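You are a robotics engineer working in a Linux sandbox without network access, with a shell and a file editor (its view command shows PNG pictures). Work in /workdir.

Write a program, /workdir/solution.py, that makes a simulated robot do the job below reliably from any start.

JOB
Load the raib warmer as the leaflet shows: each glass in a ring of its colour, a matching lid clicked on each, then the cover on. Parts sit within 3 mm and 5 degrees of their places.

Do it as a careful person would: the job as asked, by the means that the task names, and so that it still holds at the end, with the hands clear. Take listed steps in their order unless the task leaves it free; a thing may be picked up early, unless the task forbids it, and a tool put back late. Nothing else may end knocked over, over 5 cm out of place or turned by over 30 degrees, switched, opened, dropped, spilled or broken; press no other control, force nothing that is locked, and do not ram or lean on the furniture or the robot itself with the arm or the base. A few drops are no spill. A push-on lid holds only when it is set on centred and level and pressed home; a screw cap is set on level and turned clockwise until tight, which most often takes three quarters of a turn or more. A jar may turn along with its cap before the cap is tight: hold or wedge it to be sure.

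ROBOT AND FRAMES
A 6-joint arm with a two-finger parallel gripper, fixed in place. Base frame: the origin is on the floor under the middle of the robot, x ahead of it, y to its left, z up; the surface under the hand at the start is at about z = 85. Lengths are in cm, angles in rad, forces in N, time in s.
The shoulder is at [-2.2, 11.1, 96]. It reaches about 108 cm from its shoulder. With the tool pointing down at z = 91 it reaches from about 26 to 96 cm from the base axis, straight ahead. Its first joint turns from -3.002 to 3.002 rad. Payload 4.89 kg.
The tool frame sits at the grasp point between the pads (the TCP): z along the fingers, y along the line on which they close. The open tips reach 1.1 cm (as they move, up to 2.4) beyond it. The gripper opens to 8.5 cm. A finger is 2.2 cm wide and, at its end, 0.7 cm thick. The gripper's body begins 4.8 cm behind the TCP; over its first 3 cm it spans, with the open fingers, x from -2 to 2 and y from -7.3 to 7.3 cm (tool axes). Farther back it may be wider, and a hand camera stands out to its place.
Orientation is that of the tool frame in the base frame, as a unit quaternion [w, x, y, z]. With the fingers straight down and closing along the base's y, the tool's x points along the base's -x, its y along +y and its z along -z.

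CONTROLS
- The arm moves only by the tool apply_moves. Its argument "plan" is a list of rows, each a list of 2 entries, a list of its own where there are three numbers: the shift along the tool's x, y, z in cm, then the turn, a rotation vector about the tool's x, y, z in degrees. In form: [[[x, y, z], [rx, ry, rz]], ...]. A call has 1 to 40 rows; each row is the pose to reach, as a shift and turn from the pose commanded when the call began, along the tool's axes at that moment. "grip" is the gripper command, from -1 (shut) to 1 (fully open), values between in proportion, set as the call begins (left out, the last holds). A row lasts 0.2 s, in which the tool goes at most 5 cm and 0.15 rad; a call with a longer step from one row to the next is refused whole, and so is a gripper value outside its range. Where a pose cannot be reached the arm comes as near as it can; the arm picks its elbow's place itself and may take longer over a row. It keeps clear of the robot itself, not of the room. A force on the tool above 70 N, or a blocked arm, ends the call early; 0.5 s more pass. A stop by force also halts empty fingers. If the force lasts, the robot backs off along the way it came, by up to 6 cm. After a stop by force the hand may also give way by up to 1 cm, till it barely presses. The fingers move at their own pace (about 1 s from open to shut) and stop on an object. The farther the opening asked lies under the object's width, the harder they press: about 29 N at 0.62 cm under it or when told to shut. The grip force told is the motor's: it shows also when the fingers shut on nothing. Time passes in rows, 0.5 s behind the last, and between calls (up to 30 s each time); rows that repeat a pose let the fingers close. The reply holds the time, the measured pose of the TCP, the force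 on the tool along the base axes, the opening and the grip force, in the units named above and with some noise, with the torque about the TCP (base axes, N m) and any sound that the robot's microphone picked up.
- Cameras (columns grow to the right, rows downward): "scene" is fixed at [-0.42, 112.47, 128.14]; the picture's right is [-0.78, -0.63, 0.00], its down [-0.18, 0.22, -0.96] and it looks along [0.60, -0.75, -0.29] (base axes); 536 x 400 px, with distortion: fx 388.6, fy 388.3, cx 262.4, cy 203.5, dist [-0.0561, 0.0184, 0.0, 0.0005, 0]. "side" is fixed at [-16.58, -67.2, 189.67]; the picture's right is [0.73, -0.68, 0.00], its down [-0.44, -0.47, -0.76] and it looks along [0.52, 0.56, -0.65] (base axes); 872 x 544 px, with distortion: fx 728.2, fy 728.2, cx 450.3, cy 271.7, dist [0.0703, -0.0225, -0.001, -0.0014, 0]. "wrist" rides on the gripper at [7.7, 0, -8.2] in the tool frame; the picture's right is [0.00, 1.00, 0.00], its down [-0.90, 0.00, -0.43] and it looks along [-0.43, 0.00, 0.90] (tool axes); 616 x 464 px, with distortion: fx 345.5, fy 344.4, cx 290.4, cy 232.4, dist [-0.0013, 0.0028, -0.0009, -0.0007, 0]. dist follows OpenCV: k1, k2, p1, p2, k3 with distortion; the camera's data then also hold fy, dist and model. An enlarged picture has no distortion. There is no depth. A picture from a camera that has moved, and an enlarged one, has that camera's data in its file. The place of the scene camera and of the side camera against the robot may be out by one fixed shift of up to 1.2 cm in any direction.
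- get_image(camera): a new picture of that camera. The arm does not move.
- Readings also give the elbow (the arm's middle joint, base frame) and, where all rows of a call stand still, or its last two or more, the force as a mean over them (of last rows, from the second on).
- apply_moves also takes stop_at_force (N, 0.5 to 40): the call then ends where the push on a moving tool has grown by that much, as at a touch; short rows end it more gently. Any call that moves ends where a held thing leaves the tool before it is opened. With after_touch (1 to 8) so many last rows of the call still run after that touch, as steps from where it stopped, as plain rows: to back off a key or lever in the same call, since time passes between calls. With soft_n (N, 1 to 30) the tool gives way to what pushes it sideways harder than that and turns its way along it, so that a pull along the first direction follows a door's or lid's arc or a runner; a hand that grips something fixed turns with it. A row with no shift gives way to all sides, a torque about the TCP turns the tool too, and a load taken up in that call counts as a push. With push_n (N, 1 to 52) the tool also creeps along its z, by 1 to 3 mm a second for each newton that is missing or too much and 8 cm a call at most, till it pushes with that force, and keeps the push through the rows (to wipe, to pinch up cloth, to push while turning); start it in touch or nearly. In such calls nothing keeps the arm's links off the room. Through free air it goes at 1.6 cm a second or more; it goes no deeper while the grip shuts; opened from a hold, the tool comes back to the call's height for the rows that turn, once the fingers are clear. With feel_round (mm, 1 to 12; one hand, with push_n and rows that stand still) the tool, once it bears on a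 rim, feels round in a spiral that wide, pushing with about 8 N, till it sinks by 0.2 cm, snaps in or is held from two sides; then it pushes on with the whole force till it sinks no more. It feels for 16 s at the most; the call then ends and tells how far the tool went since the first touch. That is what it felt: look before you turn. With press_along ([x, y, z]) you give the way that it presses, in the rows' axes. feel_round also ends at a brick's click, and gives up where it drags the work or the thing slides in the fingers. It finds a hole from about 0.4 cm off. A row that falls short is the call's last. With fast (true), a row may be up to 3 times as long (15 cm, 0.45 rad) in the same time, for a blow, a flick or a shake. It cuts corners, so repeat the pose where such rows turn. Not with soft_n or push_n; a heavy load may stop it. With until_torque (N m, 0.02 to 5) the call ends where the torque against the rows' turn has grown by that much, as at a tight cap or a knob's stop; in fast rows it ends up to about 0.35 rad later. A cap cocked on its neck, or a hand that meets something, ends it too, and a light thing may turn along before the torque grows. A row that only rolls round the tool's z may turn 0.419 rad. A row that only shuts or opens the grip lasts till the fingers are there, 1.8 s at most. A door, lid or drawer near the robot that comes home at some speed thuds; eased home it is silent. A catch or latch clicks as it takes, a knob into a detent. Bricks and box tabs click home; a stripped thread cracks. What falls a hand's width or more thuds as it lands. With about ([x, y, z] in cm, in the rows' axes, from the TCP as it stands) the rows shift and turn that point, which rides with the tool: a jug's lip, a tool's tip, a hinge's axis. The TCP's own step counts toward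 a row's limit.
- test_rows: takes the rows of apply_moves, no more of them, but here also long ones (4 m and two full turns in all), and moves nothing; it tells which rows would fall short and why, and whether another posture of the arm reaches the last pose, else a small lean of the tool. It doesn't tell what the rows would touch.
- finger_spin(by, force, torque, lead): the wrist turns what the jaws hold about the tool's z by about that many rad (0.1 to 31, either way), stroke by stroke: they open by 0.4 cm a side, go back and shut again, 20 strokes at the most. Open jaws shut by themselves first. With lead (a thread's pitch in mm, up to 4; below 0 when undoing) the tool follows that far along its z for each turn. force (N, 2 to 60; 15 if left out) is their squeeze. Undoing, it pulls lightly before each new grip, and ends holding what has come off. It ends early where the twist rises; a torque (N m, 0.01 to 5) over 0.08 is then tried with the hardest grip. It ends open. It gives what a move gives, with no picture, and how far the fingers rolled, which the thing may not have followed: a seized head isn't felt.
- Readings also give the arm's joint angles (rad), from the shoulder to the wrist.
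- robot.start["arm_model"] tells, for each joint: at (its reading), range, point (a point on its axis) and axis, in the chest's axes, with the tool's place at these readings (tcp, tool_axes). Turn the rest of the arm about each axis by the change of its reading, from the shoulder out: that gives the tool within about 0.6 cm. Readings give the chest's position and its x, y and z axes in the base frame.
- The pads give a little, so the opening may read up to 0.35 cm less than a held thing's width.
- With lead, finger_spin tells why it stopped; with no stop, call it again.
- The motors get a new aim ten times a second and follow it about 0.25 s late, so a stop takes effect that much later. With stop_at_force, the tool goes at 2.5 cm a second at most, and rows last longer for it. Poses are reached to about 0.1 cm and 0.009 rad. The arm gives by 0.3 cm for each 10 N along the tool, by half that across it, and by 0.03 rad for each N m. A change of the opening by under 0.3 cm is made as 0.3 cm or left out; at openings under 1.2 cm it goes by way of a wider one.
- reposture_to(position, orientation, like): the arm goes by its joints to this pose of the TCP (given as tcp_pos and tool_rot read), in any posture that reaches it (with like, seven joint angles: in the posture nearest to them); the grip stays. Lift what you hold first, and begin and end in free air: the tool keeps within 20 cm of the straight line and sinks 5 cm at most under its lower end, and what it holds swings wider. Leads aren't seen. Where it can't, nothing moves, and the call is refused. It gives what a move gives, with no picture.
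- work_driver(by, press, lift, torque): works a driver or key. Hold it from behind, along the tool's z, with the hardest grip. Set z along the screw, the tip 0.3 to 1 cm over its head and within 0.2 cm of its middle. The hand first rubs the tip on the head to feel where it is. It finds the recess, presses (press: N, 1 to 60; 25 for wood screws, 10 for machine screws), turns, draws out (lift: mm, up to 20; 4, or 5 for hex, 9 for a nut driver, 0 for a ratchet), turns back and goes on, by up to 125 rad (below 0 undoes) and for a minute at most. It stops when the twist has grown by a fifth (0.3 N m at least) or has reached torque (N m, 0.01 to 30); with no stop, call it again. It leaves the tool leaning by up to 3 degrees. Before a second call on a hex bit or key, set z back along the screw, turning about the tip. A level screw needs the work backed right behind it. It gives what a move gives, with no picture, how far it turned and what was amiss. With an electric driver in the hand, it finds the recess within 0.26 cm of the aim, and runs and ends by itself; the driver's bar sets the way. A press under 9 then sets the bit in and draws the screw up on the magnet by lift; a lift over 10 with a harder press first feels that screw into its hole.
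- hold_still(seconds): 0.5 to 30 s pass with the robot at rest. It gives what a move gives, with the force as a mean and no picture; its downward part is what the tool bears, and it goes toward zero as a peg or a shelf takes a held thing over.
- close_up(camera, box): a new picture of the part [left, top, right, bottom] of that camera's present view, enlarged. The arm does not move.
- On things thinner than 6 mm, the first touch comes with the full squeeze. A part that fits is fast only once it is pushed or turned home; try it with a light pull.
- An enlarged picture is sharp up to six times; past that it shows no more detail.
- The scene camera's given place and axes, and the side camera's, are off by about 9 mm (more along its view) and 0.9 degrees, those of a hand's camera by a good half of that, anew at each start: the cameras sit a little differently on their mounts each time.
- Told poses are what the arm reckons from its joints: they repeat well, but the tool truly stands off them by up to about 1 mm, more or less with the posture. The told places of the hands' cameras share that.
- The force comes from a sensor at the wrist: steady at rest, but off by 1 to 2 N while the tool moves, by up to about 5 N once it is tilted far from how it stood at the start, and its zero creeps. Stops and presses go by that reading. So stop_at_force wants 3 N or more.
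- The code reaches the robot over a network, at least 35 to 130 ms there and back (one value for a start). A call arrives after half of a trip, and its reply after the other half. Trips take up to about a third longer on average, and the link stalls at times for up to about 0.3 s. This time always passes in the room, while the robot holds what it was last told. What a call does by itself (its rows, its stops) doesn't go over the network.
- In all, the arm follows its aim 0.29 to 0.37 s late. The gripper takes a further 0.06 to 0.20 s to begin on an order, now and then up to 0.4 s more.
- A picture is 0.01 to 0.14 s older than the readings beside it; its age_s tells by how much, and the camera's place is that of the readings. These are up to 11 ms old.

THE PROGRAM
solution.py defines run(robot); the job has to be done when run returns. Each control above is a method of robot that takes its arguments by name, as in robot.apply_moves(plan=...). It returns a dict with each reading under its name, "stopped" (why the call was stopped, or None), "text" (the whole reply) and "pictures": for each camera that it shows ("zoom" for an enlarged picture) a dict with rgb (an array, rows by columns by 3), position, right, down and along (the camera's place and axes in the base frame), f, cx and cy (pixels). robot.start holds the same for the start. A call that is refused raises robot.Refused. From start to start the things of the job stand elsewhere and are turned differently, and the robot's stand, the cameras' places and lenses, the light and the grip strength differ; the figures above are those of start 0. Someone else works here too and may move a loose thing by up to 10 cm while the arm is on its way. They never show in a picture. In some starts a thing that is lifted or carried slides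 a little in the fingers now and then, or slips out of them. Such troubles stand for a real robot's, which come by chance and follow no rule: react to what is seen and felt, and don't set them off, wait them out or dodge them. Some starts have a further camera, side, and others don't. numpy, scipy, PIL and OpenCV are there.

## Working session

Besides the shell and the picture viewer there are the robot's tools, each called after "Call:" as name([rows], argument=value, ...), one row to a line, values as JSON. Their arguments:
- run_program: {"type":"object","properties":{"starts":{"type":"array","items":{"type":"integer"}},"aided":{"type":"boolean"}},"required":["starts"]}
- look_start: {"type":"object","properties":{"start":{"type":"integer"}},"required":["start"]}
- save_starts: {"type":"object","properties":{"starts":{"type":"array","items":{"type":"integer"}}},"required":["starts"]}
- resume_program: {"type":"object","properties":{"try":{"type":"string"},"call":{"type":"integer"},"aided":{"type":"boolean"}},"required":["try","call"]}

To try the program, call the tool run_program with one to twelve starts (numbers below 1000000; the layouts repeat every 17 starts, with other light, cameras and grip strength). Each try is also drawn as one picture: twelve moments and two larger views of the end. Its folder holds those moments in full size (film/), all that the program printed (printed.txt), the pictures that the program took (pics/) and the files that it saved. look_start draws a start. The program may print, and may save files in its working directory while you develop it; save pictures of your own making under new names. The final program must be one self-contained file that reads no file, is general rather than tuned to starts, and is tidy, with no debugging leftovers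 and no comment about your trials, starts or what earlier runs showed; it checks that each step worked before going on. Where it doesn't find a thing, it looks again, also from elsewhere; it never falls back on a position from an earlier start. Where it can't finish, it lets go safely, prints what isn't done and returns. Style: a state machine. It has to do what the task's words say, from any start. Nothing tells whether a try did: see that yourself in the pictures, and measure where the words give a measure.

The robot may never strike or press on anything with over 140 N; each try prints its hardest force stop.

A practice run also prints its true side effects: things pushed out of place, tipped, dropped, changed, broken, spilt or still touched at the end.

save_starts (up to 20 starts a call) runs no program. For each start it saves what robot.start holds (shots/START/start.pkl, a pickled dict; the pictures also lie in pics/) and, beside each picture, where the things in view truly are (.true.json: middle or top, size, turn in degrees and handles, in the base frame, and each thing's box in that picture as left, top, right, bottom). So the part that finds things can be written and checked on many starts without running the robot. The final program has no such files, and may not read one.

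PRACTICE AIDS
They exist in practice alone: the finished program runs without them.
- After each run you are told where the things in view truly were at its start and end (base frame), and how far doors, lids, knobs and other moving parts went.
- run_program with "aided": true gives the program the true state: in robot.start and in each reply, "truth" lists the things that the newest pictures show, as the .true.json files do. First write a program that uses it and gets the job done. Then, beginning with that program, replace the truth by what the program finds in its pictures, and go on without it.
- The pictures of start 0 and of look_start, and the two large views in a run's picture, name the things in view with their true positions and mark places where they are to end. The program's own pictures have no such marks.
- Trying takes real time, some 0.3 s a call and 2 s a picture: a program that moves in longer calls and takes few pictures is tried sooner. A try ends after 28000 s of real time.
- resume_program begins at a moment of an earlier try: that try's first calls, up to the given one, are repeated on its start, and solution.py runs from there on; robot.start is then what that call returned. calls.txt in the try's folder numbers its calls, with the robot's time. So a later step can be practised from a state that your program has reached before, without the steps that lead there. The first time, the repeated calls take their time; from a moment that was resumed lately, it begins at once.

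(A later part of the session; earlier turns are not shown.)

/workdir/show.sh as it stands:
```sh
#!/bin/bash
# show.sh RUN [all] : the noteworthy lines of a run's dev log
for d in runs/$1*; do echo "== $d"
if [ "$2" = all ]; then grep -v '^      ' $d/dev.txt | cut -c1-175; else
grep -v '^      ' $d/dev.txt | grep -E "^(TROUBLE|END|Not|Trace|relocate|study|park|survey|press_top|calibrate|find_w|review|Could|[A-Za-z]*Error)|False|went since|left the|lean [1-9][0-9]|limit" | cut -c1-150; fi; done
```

Call:
run_program(starts=[169,178,179,180,181,182,183,184,185,186,187,188], aided=true)

```text
start 169: the program ran to its end; ended at 698 s after 359 calls; force stops 0; side effects: none; picture: runs/026_start169/film.png
truly, at the start (base frame, cm): raib warmer middle [59.2, 16.5, 88.5], turned -90.0 degrees; white raib glass middle [61.3, 0.1, 89.3], turned 1.0 degrees; pink raib glass middle [69.8, -0.1, 89.3], turned 39.0 degrees; green raib glass middle [67.4, -9.0, 89.3], turned -90.0 degrees; pink raib glass middle [58.2, -6.9, 89.3], turned 143.0 degrees; green raib glass middle [59.2, -17.0, 89.3], turned -90.0 degrees; pink raib glass middle [66.1, -17.5, 89.3], turned 153.0 degrees; green raib glass middle [69.8, -25.1, 89.3], turned 125.0 degrees; warmer cover middle [59.2, 42.0, 91.2], turned -90.0 degrees; white lid middle [50.9, 63.3, 86.8], turned -131.0 degrees; pink lid middle [67.4, 58.5, 86.8], turned -90.0 degrees; green lid middle [66.5, 70.0, 85.6], turned -117.0 degrees; pink lid middle [43.0, -11.6, 85.6], turned -63.0 degrees; green lid middle [47.5, -3.9, 86.8], turned 95.0 degrees; pink lid middle [54.7, -25.0, 86.8], turned -90.0 degrees; green lid middle [47.5, -22.0, 86.8], turned -179.0 degrees
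truly, at the end (base frame, cm): raib warmer middle [59.2, 16.5, 88.5], turned -90.0 degrees; white raib glass middle [59.2, 16.4, 92.5], turned 1.0 degrees; pink raib glass middle [59.1, 9.6, 92.5], turned 69.0 degrees; green raib glass middle [53.1, 13.1, 92.5], turned -59.0 degrees; pink raib glass middle [65.1, 20.0, 92.5], turned 148.0 degrees; green raib glass middle [59.1, 23.5, 92.5], turned -90.0 degrees; pink raib glass middle [53.1, 19.9, 92.5], turned 153.0 degrees; green raib glass middle [65.1, 13.0, 92.5], turned 129.0 degrees; warmer cover middle [59.1, 16.5, 94.4], turned -89.0 degrees; white lid middle [59.2, 16.4, 95.5], turned -131.0 degrees; pink lid middle [59.1, 9.6, 95.5], turned -85.0 degrees; green lid middle [59.1, 23.5, 95.5], turned -78.0 degrees; pink lid middle [53.1, 19.9, 95.5], turned -58.0 degrees; green lid middle [65.1, 13.0, 95.5], turned 44.0 degrees; pink lid middle [65.1, 20.0, 95.5], turned -85.0 degrees; green lid middle [53.1, 13.1, 95.5], turned 162.0 degrees
END done 15 calls 359 clock 698.0 troubles 0

start 178: the program ran to its end; ended at 786 s after 406 calls; force stops 0; side effects: none; picture: runs/026_start178/film.png
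truly, at the start (base frame, cm): raib warmer middle [64.2, 11.5, 88.5], turned -90.0 degrees; white raib glass middle [64.2, -6.0, 89.3], turned -90.0 degrees; pink raib glass middle [72.4, -4.4, 89.3], turned -27.0 degrees; green raib glass middle [71.3, -13.7, 89.3], turned 44.0 degrees; pink raib glass middle [62.7, -18.9, 89.3], turned 109.0 degrees; green raib glass middle [67.3, -29.4, 89.3], turned 138.0 degrees; pink raib glass middle [72.4, -22.0, 89.3], turned -90.0 degrees; green raib glass middle [81.5, -32.9, 87.3], turned -87.0 degrees; warmer cover middle [64.2, 37.0, 91.2], turned -90.0 degrees; white lid middle [56.0, 53.5, 86.8], turned -90.0 degrees; pink lid middle [62.3, 61.6, 85.6], turned -173.0 degrees; green lid middle [66.3, 52.3, 86.8], turned 174.0 degrees; pink lid middle [56.0, -14.0, 86.8], turned -90.0 degrees; green lid middle [56.0, -6.0, 86.8], turned -90.0 degrees; pink lid middle [59.7, -30.0, 86.8], turned -90.0 degrees; green lid middle [53.3, -22.1, 86.8], turned -65.0 degrees
truly, at the end (base frame, cm): raib warmer middle [64.3, 11.5, 88.5], turned -90.0 degrees; white raib glass middle [64.4, 11.4, 92.5], turned -79.0 degrees; pink raib glass middle [64.3, 4.5, 92.5], turned 3.0 degrees; green raib glass middle [58.4, 8.0, 92.5], turned 74.0 degrees; pink raib glass middle [58.3, 15.0, 92.5], turned 108.0 degrees; green raib glass middle [64.3, 18.3, 92.5], turned 148.0 degrees; pink raib glass middle [70.4, 14.9, 92.5], turned -101.0 degrees; green raib glass middle [70.4, 8.1, 92.5], turned 176.0 degrees; warmer cover middle [64.4, 11.6, 94.4], turned -90.0 degrees; white lid middle [64.4, 11.4, 95.5], turned -90.0 degrees; pink lid middle [58.3, 15.0, 95.5], turned 131.0 degrees; green lid middle [64.3, 18.3, 95.5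], turned -156.0 degrees; pink lid middle [64.3, 4.5, 95.5], turned -75.0 degrees; green lid middle [58.4, 8.0, 95.5], turned -91.0 degrees; pink lid middle [70.4, 14.9, 95.5], turned -83.0 degrees; green lid middle [70.4, 8.1, 95.5], turned -155.0 degrees
END done 15 calls 406 clock 786.3 troubles 0

start 179: the program ran to its end; ended at 670 s after 351 calls; force stops 0; side effects: none; picture: runs/026_start179/film.png
truly, at the start (base frame, cm): raib warmer middle [57.6, 27.7, 88.5], turned -2.0 degrees; white raib glass middle [64.2, 9.0, 89.3], turned -90.0 degrees; pink raib glass middle [71.1, 9.4, 89.3], turned 114.0 degrees; green raib glass middle [75.0, -0.1, 89.3], turned -93.0 degrees; pink raib glass middle [64.2, 1.0, 89.3], turned -90.0 degrees; green raib glass middle [64.2, -7.0, 89.3], turned -90.0 degrees; pink raib glass middle [74.0, -11.6, 89.3], turned -141.0 degrees; green raib glass middle [66.6, -13.8, 89.3], turned -110.0 degrees; warmer cover middle [64.2, 52.0, 91.2], turned -90.0 degrees; white lid middle [61.6, 68.2, 86.8], turned 8.0 degrees; pink lid middle [72.4, 68.5, 86.8], turned -90.0 degrees; green lid middle [68.7, 80.6, 85.6], turned -84.0 degrees; pink lid middle [51.9, -15.7, 86.8], turned -21.0 degrees; green lid middle [55.0, 2.8, 86.8], turned -102.0 degrees; pink lid middle [59.7, -15.0, 86.8], turned -90.0 degrees; green lid middle [40.8, -1.3, 85.6], turned 165.0 degrees
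truly, at the end (base frame, cm): raib warmer middle [57.6, 27.7, 88.5], turned -2.0 degrees; white raib glass middle [57.6, 27.8, 92.5], turned -90.0 degrees; pink raib glass middle [53.9, 21.9, 92.5], turned 114.0 degrees; green raib glass middle [50.7, 28.0, 92.5], turned -94.0 degrees; pink raib glass middle [54.4, 33.8, 92.5], turned -98.0 degrees; green raib glass middle [60.8, 21.6, 92.5], turned -90.0 degrees; pink raib glass middle [64.5, 27.5, 92.5], turned -142.0 degrees; green raib glass middle [61.3, 33.6, 92.5], turned -81.0 degrees; warmer cover middle [57.6, 27.7, 94.4], turned -90.0 degrees; white lid middle [57.6, 27.8, 95.5], turned 4.0 degrees; pink lid middle [54.4, 33.8, 95.5], turned 105.0 degrees; green lid middle [61.3, 33.6, 95.5], turned -111.0 degrees; pink lid middle [64.5, 27.5, 95.5], turned -20.0 degrees; green lid middle [50.7, 28.0, 95.5], turned -107.0 degrees; pink lid middle [53.9, 21.9, 95.5], turned -91.0 degrees; green lid middle [60.8, 21.6, 95.5], turned 175.0 degrees
END done 15 calls 351 clock 669.5 troubles 1

start 180: the program ran to its end; ended at 816 s after 412 calls; force stops 0; side effects: none; picture: runs/026_start180/film.png
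truly, at the start (base frame, cm): raib warmer middle [69.2, 21.5, 88.5], turned -90.0 degrees; white raib glass middle [70.5, 5.4, 89.3], turned -34.0 degrees; pink raib glass middle [77.4, 4.0, 89.3], turned -90.0 degrees; green raib glass middle [77.4, -4.0, 89.3], turned -90.0 degrees; pink raib glass middle [69.2, -4.0, 89.3], turned -90.0 degrees; green raib glass middle [69.2, -12.0, 89.3], turned -90.0 degrees; pink raib glass middle [77.4, -12.0, 89.3], turned -90.0 degrees; green raib glass middle [87.5, -19.6, 87.3], turned -93.0 degrees; warmer cover middle [69.2, 47.0, 91.2], turned -90.0 degrees; white lid middle [61.1, 70.5, 86.3], turned -164.0 degrees; pink lid middle [72.7, 74.6, 85.6], turned -116.0 degrees; green lid middle [74.8, 62.5, 86.8], turned 74.0 degrees; pink lid middle [56.7, -12.3, 86.7], turned 40.0 degrees; green lid middle [59.9, 3.9, 86.8], turned -99.0 degrees; pink lid middle [70.5, -19.0, 86.8], turned 153.0 degrees; green lid middle [55.3, -20.8, 86.3], turned 166.0 degrees
truly, at the end (base frame, cm): raib warmer middle [69.2, 21.6, 88.5], turned -90.0 degrees; white raib glass middle [69.2, 21.5, 92.5], turned -31.0 degrees; pink raib glass middle [75.3, 24.9, 92.5], turned -90.0 degrees; green raib glass middle [69.1, 28.5, 92.5], turned -170.0 degrees; pink raib glass middle [63.3, 25.0, 92.5], turned -91.0 degrees; green raib glass middle [63.3, 18.2, 92.5], turned -83.0 degrees; pink raib glass middle [69.2, 14.7, 92.5], turned -59.0 degrees; green raib glass middle [75.3, 18.1, 92.5], turned 159.0 degrees; warmer cover middle [69.0, 21.5, 94.4], turned -84.0 degrees; white lid middle [69.2, 21.5, 95.5], turned 176.0 degrees; pink lid middle [63.3, 25.0, 95.5], turned -176.0 degrees; green lid middle [69.1, 28.5, 95.5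], turned -82.0 degrees; pink lid middle [75.3, 24.9, 95.5], turned 18.0 degrees; green lid middle [63.3, 18.2, 95.5], turned 23.0 degrees; pink lid middle [69.2, 14.7, 95.5], turned 170.0 degrees; green lid middle [75.3, 18.1, 95.5], turned -159.0 degrees
END done 15 calls 412 clock 816.4 troubles 0

start 181: the program ran to its end; ended at 723 s after 371 calls; force stops 0; side effects: none; picture: runs/026_start181/film.png
truly, at the start (base frame, cm): raib warmer middle [69.2, 26.5, 88.5], turned -90.0 degrees; white raib glass middle [70.1, -11.2, 89.3], turned -47.0 degrees; pink raib glass middle [77.4, 9.0, 89.3], turned -90.0 degrees; green raib glass middle [67.1, 9.6, 89.3], turned -9.0 degrees; pink raib glass middle [69.2, 1.0, 89.3], turned -90.0 degrees; green raib glass middle [63.2, -12.4, 89.3], turned 3.0 degrees; pink raib glass middle [78.6, -12.5, 89.3], turned 46.0 degrees; green raib glass middle [71.5, -18.5, 89.3], turned -88.0 degrees; warmer cover middle [69.2, 52.0, 91.2], turned -90.0 degrees; white lid middle [65.3, 67.9, 86.8], turned 136.0 degrees; pink lid middle [62.8, 80.7, 85.6], turned -164.0 degrees; green lid middle [75.4, 74.5, 86.5], turned 98.0 degrees; pink lid middle [60.4, -1.5, 86.8], turned -156.0 degrees; green lid middle [56.4, 7.7, 86.6], turned -58.0 degrees; pink lid middle [57.5, -19.8, 86.5], turned 21.0 degrees; green lid middle [49.5, -3.6, 85.6], turned 27.0 degrees
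truly, at the end (base frame, cm): raib warmer middle [69.2, 26.5, 88.5], turned -90.0 degrees; white raib glass middle [69.2, 26.5, 92.5], turned -36.0 degrees; pink raib glass middle [75.1, 30.0, 92.5], turned -90.0 degrees; green raib glass middle [75.2, 22.9, 92.5], turned -29.0 degrees; pink raib glass middle [63.2, 30.0, 92.5], turned -90.0 degrees; green raib glass middle [63.1, 23.1, 92.5], turned 3.0 degrees; pink raib glass middle [69.1, 19.7, 92.5], turned 75.0 degrees; green raib glass middle [69.1, 33.5, 92.5], turned -63.0 degrees; warmer cover middle [69.2, 26.4, 94.4], turned -90.0 degrees; white lid middle [69.2, 26.5, 95.5], turned 136.0 degrees; pink lid middle [63.2, 30.0, 95.5], turned 136.0 degrees; green lid middle [63.1, 23.1, 95.5], turned 153.0 degrees; pink lid middle [69.1, 19.7, 95.5], turned -142.0 degrees; green lid middle [75.2, 22.9, 95.5], turned -88.0 degrees; pink lid middle [75.1, 30.0, 95.5], turned 143.0 degrees; green lid middle [69.1, 33.5, 95.5], turned 48.0 degrees
END done 15 calls 371 clock 723.1 troubles 0

start 182: the program ran to its end; ended at 703 s after 379 calls; force stops 0; side effects: none; picture: runs/026_start182/film.png
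truly, at the start (base frame, cm): raib warmer middle [64.2, 16.5, 88.5], turned -90.0 degrees; white raib glass middle [64.2, -1.0, 89.3], turned -90.0 degrees; pink raib glass middle [72.1, 0.1, 89.3], turned -2.0 degrees; green raib glass middle [75.0, -7.9, 89.3], turned -166.0 degrees; pink raib glass middle [65.8, -9.9, 89.3], turned -70.0 degrees; green raib glass middle [64.2, -17.0, 89.3], turned -90.0 degrees; pink raib glass middle [82.2, -19.4, 87.3], turned -94.0 degrees; green raib glass middle [71.1, -27.9, 89.3], turned 1.0 degrees; warmer cover middle [64.2, 42.0, 91.2], turned -90.0 degrees; white lid middle [56.8, 69.3, 85.6], turned 32.0 degrees; pink lid middle [65.8, 69.7, 85.6], turned -156.0 degrees; green lid middle [60.8, 57.3, 86.8], turned -16.0 degrees; pink lid middle [56.0, -9.0, 86.8], turned -90.0 degrees; green lid middle [54.9, -0.3, 86.8], turned 80.0 degrees; pink lid middle [56.6, -28.2, 86.8], turned 175.0 degrees; green lid middle [46.1, -16.6, 85.6], turned -125.0 degrees
truly, at the end (base frame, cm): raib warmer middle [64.2, 16.5, 88.5], turned -90.0 degrees; white raib glass middle [64.2, 16.5, 92.5], turned -89.0 degrees; pink raib glass middle [64.2, 9.5, 92.5], turned 28.0 degrees; green raib glass middle [58.2, 13.0, 92.5], turned -136.0 degrees; pink raib glass middle [58.2, 19.9, 92.5], turned -69.0 degrees; green raib glass middle [70.2, 13.0, 92.5], turned -74.0 degrees; pink raib glass middle [70.2, 20.0, 92.5], turned 158.0 degrees; green raib glass middle [64.2, 23.5, 92.5], turned 11.0 degrees; warmer cover middle [64.2, 16.6, 94.4], turned -90.0 degrees; white lid middle [64.2, 16.5, 95.5], turned 35.0 degrees; pink lid middle [58.2, 19.9, 95.5], turned 147.0 degrees; green lid middle [58.2, 13.0, 95.5], turned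 105.0 degrees; pink lid middle [64.2, 9.5, 95.5], turned -75.0 degrees; green lid middle [64.2, 23.5, 95.5], turned 170.0 degrees; pink lid middle [70.2, 20.0, 95.5], turned -115.0 degrees; green lid middle [70.2, 13.0, 95.5], turned -36.0 degrees
END done 15 calls 379 clock 702.5 troubles 0

start 183: the program ran to its end; ended at 757 s after 403 calls; force stops 0; side effects: none; picture: runs/026_start183/film.png
truly, at the start (base frame, cm): raib warmer middle [77.2, 25.4, 88.5], turned 1.0 degrees; white raib glass middle [74.2, 9.0, 89.3], turned -90.0 degrees; pink raib glass middle [82.4, 9.0, 89.3], turned -90.0 degrees; green raib glass middle [83.4, 2.3, 89.3], turned 110.0 degrees; pink raib glass middle [74.2, 1.0, 89.3], turned -90.0 degrees; green raib glass middle [74.2, -7.0, 89.3], turned -90.0 degrees; pink raib glass middle [85.9, -8.7, 89.3], turned 48.0 degrees; green raib glass middle [83.7, -17.7, 89.3], turned 104.0 degrees; warmer cover middle [74.2, 52.0, 91.2], turned -90.0 degrees; white lid middle [66.4, 79.9, 85.6], turned -61.0 degrees; pink lid middle [82.4, 68.5, 86.8], turned -90.0 degrees; green lid middle [74.2, 68.5, 86.8], turned -90.0 degrees; pink lid middle [61.7, 1.5, 86.7], turned 112.0 degrees; green lid middle [66.0, 9.0, 86.8], turned -90.0 degrees; pink lid middle [72.2, -15.5, 86.8], turned 128.0 degrees; green lid middle [62.4, -7.1, 86.8], turned 54.0 degrees
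truly, at the end (base frame, cm): raib warmer middle [77.2, 25.4, 88.5], turned 1.0 degrees; white raib glass middle [77.2, 25.5, 92.5], turned -90.0 degrees; pink raib glass middle [73.8, 19.4, 92.5], turned -70.0 degrees; green raib glass middle [80.6, 19.5, 92.5], turned 105.0 degrees; pink raib glass middle [73.7, 31.4, 92.5], turned -89.0 degrees; green raib glass middle [70.2, 25.3, 92.5], turned -80.0 degrees; pink raib glass middle [84.1, 25.5, 92.5], turned 48.0 degrees; green raib glass middle [80.7, 31.5, 92.5], turned 105.0 degrees; warmer cover middle [77.2, 25.5, 94.4], turned -90.0 degrees; white lid middle [77.2, 25.5, 95.5], turned -60.0 degrees; pink lid middle [73.7, 31.4, 95.5], turned -114.0 degrees; green lid middle [80.7, 31.5, 95.5], turned -90.0 degrees; pink lid middle [84.1, 25.5, 95.5], turned 123.0 degrees; green lid middle [80.6, 19.5, 95.5], turned -89.0 degrees; pink lid middle [73.8, 19.4, 95.6], turned 128.0 degrees; green lid middle [70.2, 25.3, 95.5], turned -28.0 degrees
END done 15 calls 403 clock 756.6 troubles 0

start 184: the program ran to its end; ended at 808 s after 408 calls; force stops 0; side effects: none; picture: runs/026_start184/film.png
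truly, at the start (base frame, cm): raib warmer middle [74.2, 11.5, 88.5], turned -90.0 degrees; white raib glass middle [74.2, -6.0, 89.3], turned -90.0 degrees; pink raib glass middle [85.9, -6.3, 89.3], turned -49.0 degrees; green raib glass middle [82.4, -14.0, 89.3], turned -90.0 degrees; pink raib glass middle [56.6, -33.3, 87.3], turned 90.0 degrees; green raib glass middle [78.1, -24.4, 89.3], turned 176.0 degrees; pink raib glass middle [91.7, -26.0, 87.3], turned -94.0 degrees; green raib glass middle [74.9, -14.0, 89.3], turned -131.0 degrees; warmer cover middle [74.2, 37.0, 91.2], turned -90.0 degrees; white lid middle [66.0, 53.5, 86.8], turned -90.0 degrees; pink lid middle [72.5, 68.2, 85.6], turned 3.0 degrees; green lid middle [81.1, 53.2, 86.8], turned -156.0 degrees; pink lid middle [56.9, -13.5, 85.6], turned 84.0 degrees; green lid middle [67.3, -7.1, 86.8], turned 11.0 degrees; pink lid middle [71.2, -32.4, 86.8], turned 106.0 degrees; green lid middle [62.6, -26.1, 86.8], turned 78.0 degrees
truly, at the end (base frame, cm): raib warmer middle [74.2, 11.5, 88.5], turned -90.0 degrees; white raib glass middle [74.2, 11.6, 92.5], turned -90.0 degrees; pink raib glass middle [68.1, 15.0, 92.5], turned -50.0 degrees; green raib glass middle [68.1, 8.1, 92.5], turned -59.0 degrees; pink raib glass middle [80.3, 14.9, 92.5], turned 11.0 degrees; green raib glass middle [80.2, 8.2, 92.5], turned 176.0 degrees; pink raib glass middle [74.3, 4.6, 92.5], turned 18.0 degrees; green raib glass middle [74.1, 18.5, 92.5], turned -100.0 degrees; warmer cover middle [74.0, 11.6, 94.4], turned -90.0 degrees; white lid middle [74.2, 11.6, 95.5], turned -89.0 degrees; pink lid middle [74.3, 4.6, 95.5], turned 5.0 degrees; green lid middle [68.1, 8.1, 95.5], turned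 175.0 degrees; pink lid middle [68.1, 15.0, 95.5], turned 38.0 degrees; green lid middle [74.1, 18.5, 95.5], turned 100.0 degrees; pink lid middle [80.3, 14.9, 95.5], turned 167.0 degrees; green lid middle [80.2, 8.2, 95.5], turned 47.0 degrees
END done 15 calls 408 clock 808.1 troubles 0

start 185: the program ran to its end; ended at 612 s after 329 calls; force stops 0; side effects: none; picture: runs/026_start185/film.png
truly, at the start (base frame, cm): raib warmer middle [69.2, 1.5, 88.5], turned -90.0 degrees; white raib glass middle [78.3, -43.8, 89.3], turned -109.0 degrees; pink raib glass middle [72.2, -18.1, 89.3], turned 163.0 degrees; green raib glass middle [80.1, -25.6, 89.3], turned 81.0 degrees; pink raib glass middle [62.2, -35.6, 89.3], turned -169.0 degrees; green raib glass middle [69.2, -32.0, 89.3], turned -90.0 degrees; pink raib glass middle [80.4, -33.2, 89.3], turned -123.0 degrees; green raib glass middle [63.6, -42.5, 89.3], turned 3.0 degrees; warmer cover middle [69.2, 27.0, 91.2], turned -90.0 degrees; white lid middle [66.6, 54.9, 85.6], turned 86.0 degrees; pink lid middle [76.3, 46.0, 86.8], turned -164.0 degrees; green lid middle [64.0, 42.7, 86.8], turned -67.0 degrees; pink lid middle [60.3, -26.7, 86.8], turned 132.0 degrees; green lid middle [61.0, -16.0, 86.8], turned -90.0 degrees; pink lid middle [71.0, -42.1, 86.8], turned -91.0 degrees; green lid middle [49.6, -27.0, 85.6], turned -96.0 degrees
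truly, at the end (base frame, cm): raib warmer middle [69.2, 1.5, 88.5], turned -90.0 degrees; white raib glass middle [69.1, 1.5, 92.5], turned -109.0 degrees; pink raib glass middle [63.3, 4.8, 92.5], turned 164.0 degrees; green raib glass middle [75.1, -1.9, 92.5], turned 79.0 degrees; pink raib glass middle [75.2, 5.0, 92.5], turned -129.0 degrees; green raib glass middle [63.2, -2.0, 92.5], turned -50.0 degrees; pink raib glass middle [69.1, -5.4, 92.5], turned -159.0 degrees; green raib glass middle [69.1, 8.4, 92.5], turned 33.0 degrees; warmer cover middle [69.0, 1.5, 94.4], turned -90.0 degrees; white lid middle [69.1, 1.5, 95.5], turned 86.0 degrees; pink lid middle [69.1, -5.4, 95.5], turned -165.0 degrees; green lid middle [69.1, 8.4, 95.5], turned -57.0 degrees; pink lid middle [75.2, 5.0, 95.5], turned 127.0 degrees; green lid middle [63.2, -2.0, 95.5], turned -90.0 degrees; pink lid middle [63.3, 4.8, 95.5], turned -90.0 degrees; green lid middle [75.1, -1.9, 95.5], turned -156.0 degrees
END done 15 calls 329 clock 611.6 troubles 0

start 186: the program ran to its end; ended at 711 s after 353 calls; force stops 0; side effects: none; picture: runs/026_start186/film.png
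truly, at the start (base frame, cm): raib warmer middle [59.2, 16.5, 88.5], turned -90.0 degrees; white raib glass middle [61.3, 0.1, 89.3], turned 1.0 degrees; pink raib glass middle [69.8, -0.1, 89.3], turned 39.0 degrees; green raib glass middle [67.4, -9.0, 89.3], turned -90.0 degrees; pink raib glass middle [58.2, -6.9, 89.3], turned 143.0 degrees; green raib glass middle [59.2, -17.0, 89.3], turned -90.0 degrees; pink raib glass middle [66.1, -17.5, 89.3], turned 153.0 degrees; green raib glass middle [69.8, -25.1, 89.3], turned 125.0 degrees; warmer cover middle [59.2, 42.0, 91.2], turned -90.0 degrees; white lid middle [50.9, 63.3, 86.8], turned -131.0 degrees; pink lid middle [67.4, 58.5, 86.8], turned -90.0 degrees; green lid middle [66.5, 69.9, 85.6], turned -117.0 degrees; pink lid middle [43.0, -11.7, 85.6], turned -63.0 degrees; green lid middle [47.5, -3.9, 86.8], turned 95.0 degrees; pink lid middle [54.7, -25.0, 86.8], turned -90.0 degrees; green lid middle [47.5, -22.0, 86.8], turned -179.0 degrees
truly, at the end (base frame, cm): raib warmer middle [59.2, 16.5, 88.5], turned -90.0 degrees; white raib glass middle [59.3, 16.5, 92.5], turned 13.0 degrees; pink raib glass middle [65.2, 19.9, 92.5], turned 40.0 degrees; green raib glass middle [65.2, 13.0, 92.5], turned -70.0 degrees; pink raib glass middle [59.1, 9.6, 92.5], turned 114.0 degrees; green raib glass middle [53.2, 13.1, 92.5], turned -90.0 degrees; pink raib glass middle [53.4, 20.0, 92.5], turned 153.0 degrees; green raib glass middle [59.2, 23.5, 92.5], turned 46.0 degrees; warmer cover middle [59.3, 16.5, 94.4], turned -90.0 degrees; white lid middle [59.3, 16.5, 95.5], turned -133.0 degrees; pink lid middle [53.4, 20.0, 95.5], turned -92.0 degrees; green lid middle [59.2, 23.5, 95.5],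 turned -82.0 degrees; pink lid middle [59.1, 9.6, 95.5], turned -45.0 degrees; green lid middle [53.2, 13.1, 95.5], turned 42.0 degrees; pink lid middle [65.2, 19.9, 95.5], turned -82.0 degrees; green lid middle [65.2, 13.0, 95.5], turned 164.0 degrees
END done 15 calls 353 clock 711.0 troubles 0

start 187: the program ran to its end; ended at 660 s after 339 calls; force stops 0; side effects: none; picture: runs/026_start187/film.png
truly, at the start (base frame, cm): raib warmer middle [69.2, 11.5, 88.5], turned -90.0 degrees; white raib glass middle [71.0, -9.5, 89.3], turned -169.0 degrees; pink raib glass middle [63.0, -14.6, 89.3], turned -16.0 degrees; green raib glass middle [79.7, -14.1, 89.3], turned -126.0 degrees; pink raib glass middle [62.2, -23.1, 89.3], turned 14.0 degrees; green raib glass middle [70.6, -18.2, 89.3], turned 62.0 degrees; pink raib glass middle [77.9, -5.7, 89.3], turned -96.0 degrees; green raib glass middle [72.1, -30.7, 89.3], turned 83.0 degrees; warmer cover middle [66.4, 37.5, 91.2], turned -180.0 degrees; white lid middle [62.5, 66.6, 85.6], turned -119.0 degrees; pink lid middle [71.0, 65.6, 85.6], turned -109.0 degrees; green lid middle [69.2, 53.5, 86.8], turned -90.0 degrees; pink lid middle [47.8, -14.0, 85.6], turned -175.0 degrees; green lid middle [59.7, -5.0, 86.8], turned -72.0 degrees; pink lid middle [64.7, -30.0, 86.8], turned -90.0 degrees; green lid middle [51.1, -28.9, 85.6], turned 59.0 degrees
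truly, at the end (base frame, cm): raib warmer middle [69.2, 11.5, 88.5], turned -90.0 degrees; white raib glass middle [69.3, 11.6, 92.5], turned -157.0 degrees; pink raib glass middle [69.3, 4.7, 92.5], turned -46.0 degrees; green raib glass middle [75.2, 8.2, 92.5], turned -144.0 degrees; pink raib glass middle [75.2, 15.0, 92.5], turned 43.0 degrees; green raib glass middle [63.3, 8.0, 92.5], turned 65.0 degrees; pink raib glass middle [63.4, 15.0, 92.5], turned -96.0 degrees; green raib glass middle [69.2, 18.4, 92.5], turned 109.0 degrees; warmer cover middle [69.3, 11.6, 94.4], turned 178.0 degrees; white lid middle [69.3, 11.6, 95.5], turned -120.0 degrees; pink lid middle [63.4, 15.0, 95.5], turned -163.0 degrees; green lid middle [63.3, 8.0, 95.5], turned 72.0 degrees; pink lid middle [69.3, 4.7, 95.5], turned -172.0 degrees; green lid middle [69.2, 18.4, 95.5], turned -35.0 degrees; pink lid middle [75.2, 15.0, 95.5], turned -117.0 degrees; green lid middle [75.2, 8.2, 95.5], turned 158.0 degrees
END done 15 calls 339 clock 659.6 troubles 0

start 188: the program ran to its end; ended at 726 s after 387 calls; force stops 0; side effects: none; picture: runs/026_start188/film.png
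truly, at the start (base frame, cm): raib warmer middle [68.1, -8.9, 88.5], turned -90.0 degrees; white raib glass middle [70.1, -24.7, 89.3], turned -178.0 degrees; pink raib glass middle [77.9, -26.5, 89.3], turned 150.0 degrees; green raib glass middle [76.2, -34.5, 89.3], turned -90.0 degrees; pink raib glass middle [69.3, -35.7, 89.3], turned -155.0 degrees; green raib glass middle [70.0, -45.0, 89.3], turned 1.0 degrees; pink raib glass middle [76.1, -42.5, 89.3], turned -90.0 degrees; green raib glass middle [77.4, -49.9, 89.3], turned -62.0 degrees; warmer cover middle [68.2, 16.6, 91.2], turned -90.0 degrees; white lid middle [73.2, 45.9, 85.6], turned -12.0 degrees; pink lid middle [74.2, 38.4, 86.7], turned 161.0 degrees; green lid middle [65.5, 32.4, 86.8], turned -94.0 degrees; pink lid middle [56.6, -35.4, 86.8], turned 107.0 degrees; green lid middle [61.5, -27.9, 86.8], turned 86.0 degrees; pink lid middle [67.8, -52.7, 86.8], turned -50.0 degrees; green lid middle [49.5, -46.7, 85.6], turned 79.0 degrees
truly, at the end (base frame, cm): raib warmer middle [68.1, -8.9, 88.5], turned -90.0 degrees; white raib glass middle [68.1, -8.9, 92.5], turned -178.0 degrees; pink raib glass middle [68.0, -15.8, 92.5], turned 161.0 degrees; green raib glass middle [74.0, -12.5, 92.5], turned -80.0 degrees; pink raib glass middle [74.1, -5.5, 92.5], turned 166.0 degrees; green raib glass middle [62.0, -12.4, 92.5], turned 1.0 degrees; pink raib glass middle [62.1, -5.5, 92.5], turned -90.0 degrees; green raib glass middle [68.0, -2.0, 92.5], turned -152.0 degrees; warmer cover middle [68.0, -8.9, 94.4], turned -90.0 degrees; white lid middle [68.1, -8.9, 95.5], turned -11.0 degrees; pink lid middle [74.1, -5.5, 95.5], turned 64.0 degrees; green lid middle [68.0, -2.0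, 95.5], turned -74.0 degrees; pink lid middle [62.1, -5.5, 95.5], turned 83.0 degrees; green lid middle [74.0, -12.5, 95.5], turned -3.0 degrees; pink lid middle [68.0, -15.8, 95.5], turned -52.0 degrees; green lid middle [62.0, -12.4, 95.5], turned 79.0 degrees
END done 15 calls 387 clock 726.1 troubles 2
```

```bash
cd /workdir; ls runs/026_start179; ./show.sh 026 | grep -vE "^(calibrate|find_w|survey|grip)" | head -150
```

```text
calls.txt
dev.txt
film
film.png
log.pkl
pics
printed.txt
snaps.pkl
solution.py
== runs/026_start169
   there False s0.30 moved [0. 0. 0.] err [4.45 1.25 0.05] tilt 0/0
relocate [47] 7.2s 
study [176] 0.4s white lid [50.91 63.22 86.78] err [ 0.01 -0.08 -0.02] tilt 1/0
study [284] 0.4s green lid [ 47.5  -22.06  86.76] err [-0.   -0.06 -0.04] tilt 1/0
study [313] 0.3s green lid [47.5  -3.95 86.79] err [-0.   -0.05 -0.01] tilt 0/0
END done 15 calls 359 clock 698.0
== runs/026_start178
   there False s0.10 moved [0. 0. 0.] err [ 6.23 -2.87  0.03] tilt 0/0
relocate [93] 7.0s 
study [152] 0.4s green glass [ 81.65 -32.79  87.15] err [ 0.15  0.11 -0.15] tilt 89/90
park [171] 0.7s tilt 90 lean 3
study [180] 0.4s green glass [38.22 34.32 87.18] err [ 0.02 -0.18 -0.12] tilt 91/90
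park [195] 0.6s tilt 0 lean 49
   ~ 233 [64.41 11.25 97.23] F [-2.9, 4.2, 9.3] gap 5.05 ['the tool went since the first touch: [0.04, -0.23, -0.04]']
press_top [238] 0.0s 
press_top [303] 0.0s 
   ~ 325 [64.2  18.26 97.27] F [1.2, 2.2, 8.1] gap 4.99 ['the tool went since the first touch: [-0.22, -0.11, -0.07]']
   ~ 345 [58.34  7.88 97.32] F [-0.7, 0.8, 0.9] gap 5.05 ['the tool went since the first touch: [-0.05, 0.02, -0.51]', 'stopped in row 2: it sank and 
study [352] 0.4s green lid [ 53.43 -21.98  86.88] err [0.13 0.12 0.08] tilt 0/0
press_top [379] 0.1s 
END done 15 calls 406 clock 786.3
== runs/026_start179
   ~ 195 [54.73 33.63 98.22] F [1.5, -4.0, 6.9] gap 5.02 ['the tool went since the first touch: [0.31, 0.07, 0.02]']
TROUBLE in set_in call 195 it bears on the rim
press_top [209] 0.1s 
study [237] 0.2s pink lid [ 51.87 -15.79  86.76] err [ 0.07 -0.09  0.06] tilt 28/29
press_top [261] 0.0s 
   ~ 283 [61.02 33.01 97.65] F [-1.0, -3.0, 7.3] gap 4.95 ['the tool went since the first touch: [0.01, 0.0, -0.03]']
press_top [286] 0.1s 
END done 15 calls 351 clock 669.5
== runs/026_start180
   ~ 139 [63.17 18.08 94.67] F [0.0, -0.2, 0.5] gap 4.59 ['the tool went since the first touch: [0.06, 0.06, -1.03]', 'stopped in row 2: it sank and b
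study [144] 0.4s green glass [ 87.35 -19.61  87.2 ] err [-0.15 -0.01 -0.1 ] tilt 90/90
park [162] 0.7s tilt 90 lean 14
study [171] 0.3s green glass [42.79 21.42 87.14] err [-0.11  0.12 -0.16] tilt 89/90
park [186] 0.5s tilt 0 lean 50
study [211] 0.4s white lid [60.95 70.55 86.23] err [-0.15  0.05 -0.07] tilt 15/16
   ~ 232 [69.21 21.39 97.36] F [-1.1, -0.1, 1.5] gap 5.03 ['the tool went since the first touch: [-0.04, -0.09, -0.54]', 'stopped in row 2: it sank an
press_top [235] 0.1s 
press_top [259] 0.1s 
study [287] 0.2s pink lid [ 56.56 -12.21  86.55] err [-0.14  0.09 -0.15] tilt 24/25
press_top [313] 0.0s 
   ~ 338 [69.25 28.14 97.32] F [0.9, 3.8, 8.5] gap 5.0 ['the tool went since the first touch: [0.15, -0.38, -0.29]']
   ~ 359 [63.15 18.33 97.25] F [0.4, -0.2, 1.6] gap 4.96 ['the tool went since the first touch: [0.17, 0.23, -0.65]', 'stopped in row 2: it sank and b
study [366] 0.4s green lid [ 55.11 -20.76  86.2 ] err [-0.09  0.04 -0.1 ] tilt 16/16
   ~ 406 [ 68.9   21.47 100.02] F [1.6, 0.5, -1.4] gap 3.33 ['the tool went since the first touch: [-0.4, -0.15, -0.43]', 'stopped in row 2: it sank a
END done 15 calls 412 clock 816.4
== runs/026_start181
   ~ 174 [69.19 26.21 97.37] F [1.8, 3.3, 6.0] gap 5.05 ['the tool went since the first touch: [0.05, -0.24, -0.05]']
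press_top [196] 0.1s 
study [224] 0.2s pink lid [ 57.46 -19.78  86.41] err [-0.04  0.02  0.01] tilt 20/20
press_top [250] 0.0s 
study [278] 0.3s green lid [75.27 74.5  86.52] err [-0.13  0.    0.02] tilt 21/21
park [296] 0.4s tilt 0 lean 55
study [324] 0.2s green lid [56.31  7.63 86.55] err [-0.09 -0.07 -0.05] tilt 22/23
END done 15 calls 371 clock 723.1
== runs/026_start182
study [91] 0.4s pink glass [ 82.3  -19.54  87.26] err [ 0.1  -0.14 -0.04] tilt 89/90
park [110] 0.7s tilt 90 lean 15
study [119] 0.3s pink glass [38.05 31.2  87.43] err [ 0.05 -0.    0.13] tilt 91/90
park [134] 0.5s tilt 0 lean 50
press_top [250] 0.0s 
   ~ 354 [70.06 12.95 97.24] F [-1.8, 0.8, 8.1] gap 5.0 ['the tool went since the first touch: [-0.21, -0.11, -0.12]']
END done 15 calls 379 clock 702.5
== runs/026_start183
study [91] 0.3s pink glass [85.88 -8.52 89.31] err [-0.02  0.18  0.01] tilt 1/0
press_top [187] 0.1s 
park [204] 0.4s tilt 0 lean 1
press_top [226] 0.1s 
study [235] 0.4s pink lid [ 72.19 -15.36  86.76] err [-0.01  0.14 -0.04] tilt 1/0
press_top [260] 0.0s 
study [269] 0.2s pink lid [61.69  1.6  86.61] err [-0.01  0.1  -0.09] tilt 25/26
press_top [296] 0.0s 
press_top [321] 0.0s 
study [330] 0.4s green lid [62.37 -6.98 86.77] err [-0.03  0.12 -0.03] tilt 0/0
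press_top [375] 0.1s 
END done 15 calls 403 clock 756.6
== runs/026_start184
study [76] 0.4s pink glass [ 91.73 -25.96  87.15] err [ 0.03  0.04 -0.15] tilt 87/90
park [95] 0.6s tilt 90 lean 10
study [104] 0.4s pink glass [47.93  3.91 87.36] err [-0.07  0.01  0.06] tilt 91/90
park [119] 0.6s tilt 0 lean 50
study [144] 0.3s pink glass [ 56.5  -33.23  87.17] err [-0.1   0.07 -0.13] tilt 89/90
park [160] 0.5s tilt 0 lean 50
   ~ 288 [74.2   4.35 97.47] F [-2.7, -0.7, 6.0] gap 4.99 ['the tool went since the first touch: [0.19, -0.08, 0.0]']
press_top [291] 0.1s 
study [363] 0.4s green lid [ 62.47 -26.08  86.78] err [-0.13  0.02 -0.02] tilt 1/0
END done 15 calls 408 clock 808.1
== runs/026_start185
   there False s0.00 moved [0. 0. 0.] err [8.84 1.05 0.02] tilt 0/0
relocate [112] 3.2s 
END done 15 calls 329 clock 611.6
== runs/026_start186
study [162] 0.3s white lid [50.9  63.42 86.81] err [0.   0.12 0.01] tilt 1/0
   ~ 183 [59.3  16.55 97.12] F [1.0, -1.9, 7.3] gap 5.0 ['the tool went since the first touch: [-0.06, -0.09, -0.11]']
   ~ 265 [59.21 23.57 97.41] F [2.2, -2.4, 7.0] gap 5.0 ['the tool went since the first touch: [-0.02, 0.02, -0.09]']
study [272] 0.3s green lid [47.5  -3.8  86.79] err [ 0.    0.1  -0.01] tilt 1/0
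press_top [297] 0.0s 
study [306] 0.4s green lid [ 47.5  -21.88  86.79] err [ 0.    0.12 -0.01] tilt 1/0
END done 15 calls 353 clock 711.0
== runs/026_start187
   there False s0.02 moved [0. 0. 0.] err [8.24 5.07 0.11] tilt 0/0
relocate [144] 1.2s 
   ~ 182 [69.19 11.66 97.4 ] F [-1.3, -2.3, 8.1] gap 5.04 ['the tool went since the first touch: [-0.03, 0.0, -0.05]']
press_top [187] 0.1s 
press_top [211] 0.1s 
   ~ 293 [63.2   8.01 97.33] F [0.0, -1.7, 8.3] gap 5.0 ['the tool went since the first touch: [-0.37, -0.26, -0.64]']
END done 15 calls 339 clock 659.6
== runs/026_start188
   ~ 65 [ 69.19 -35.77  95.42] F [0.0, -0.1, 0.2] gap 3.37 ['stopped in row 2: the held thing left the tool; the commande']
TROUBLE in grip call 65 the arm was stopped (stopped in row 2: the held thing left the tool; the commanded pose is now the measured one)
pink glass: the arm was stopped (stopped in row 2: the held thing left the tool; the commanded pose is now the measured one)
relocate [68] 2.7s 
   ~ 101 [ 76.87 -25.57 104.38] F [0.6, -0.3, 0.2] gap 0.0 ['stopped in row 4: the held thing left the tool; the commande']
TROUBLE in aim call 101 the arm was stopped (stopped in row 4: the held thing left the tool; the commanded pose is now the measured one)
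pink glass: the arm was stopped (stopped in row 4: the held thing left the tool; the commanded pose is now the measured one)
relocate [103] 10.7s 
study [217] 0.4s pink lid [ 56.45 -35.26  86.87] err [-0.15  0.14  0.07] tilt 0/0
press_top [242] 0.0s 
   ~ 264 [ 67.76 -15.53  97.07] F [-1.0, -2.4, 8.3] gap 4.95 ['the tool went since the first touch: [-0.1, 0.08, -0.12]']
study [271] 0.2s pink lid [74.07 38.49 86.64] err [-0.13  0.09 -0.06] tilt 28/27
press_top [294] 0.0s 
study [341] 0.4s green lid [ 61.37 -27.83  86.73] err [-0.13  0.07 -0.07] tilt 0/0
END done 15 calls 387 clock 726.1
```

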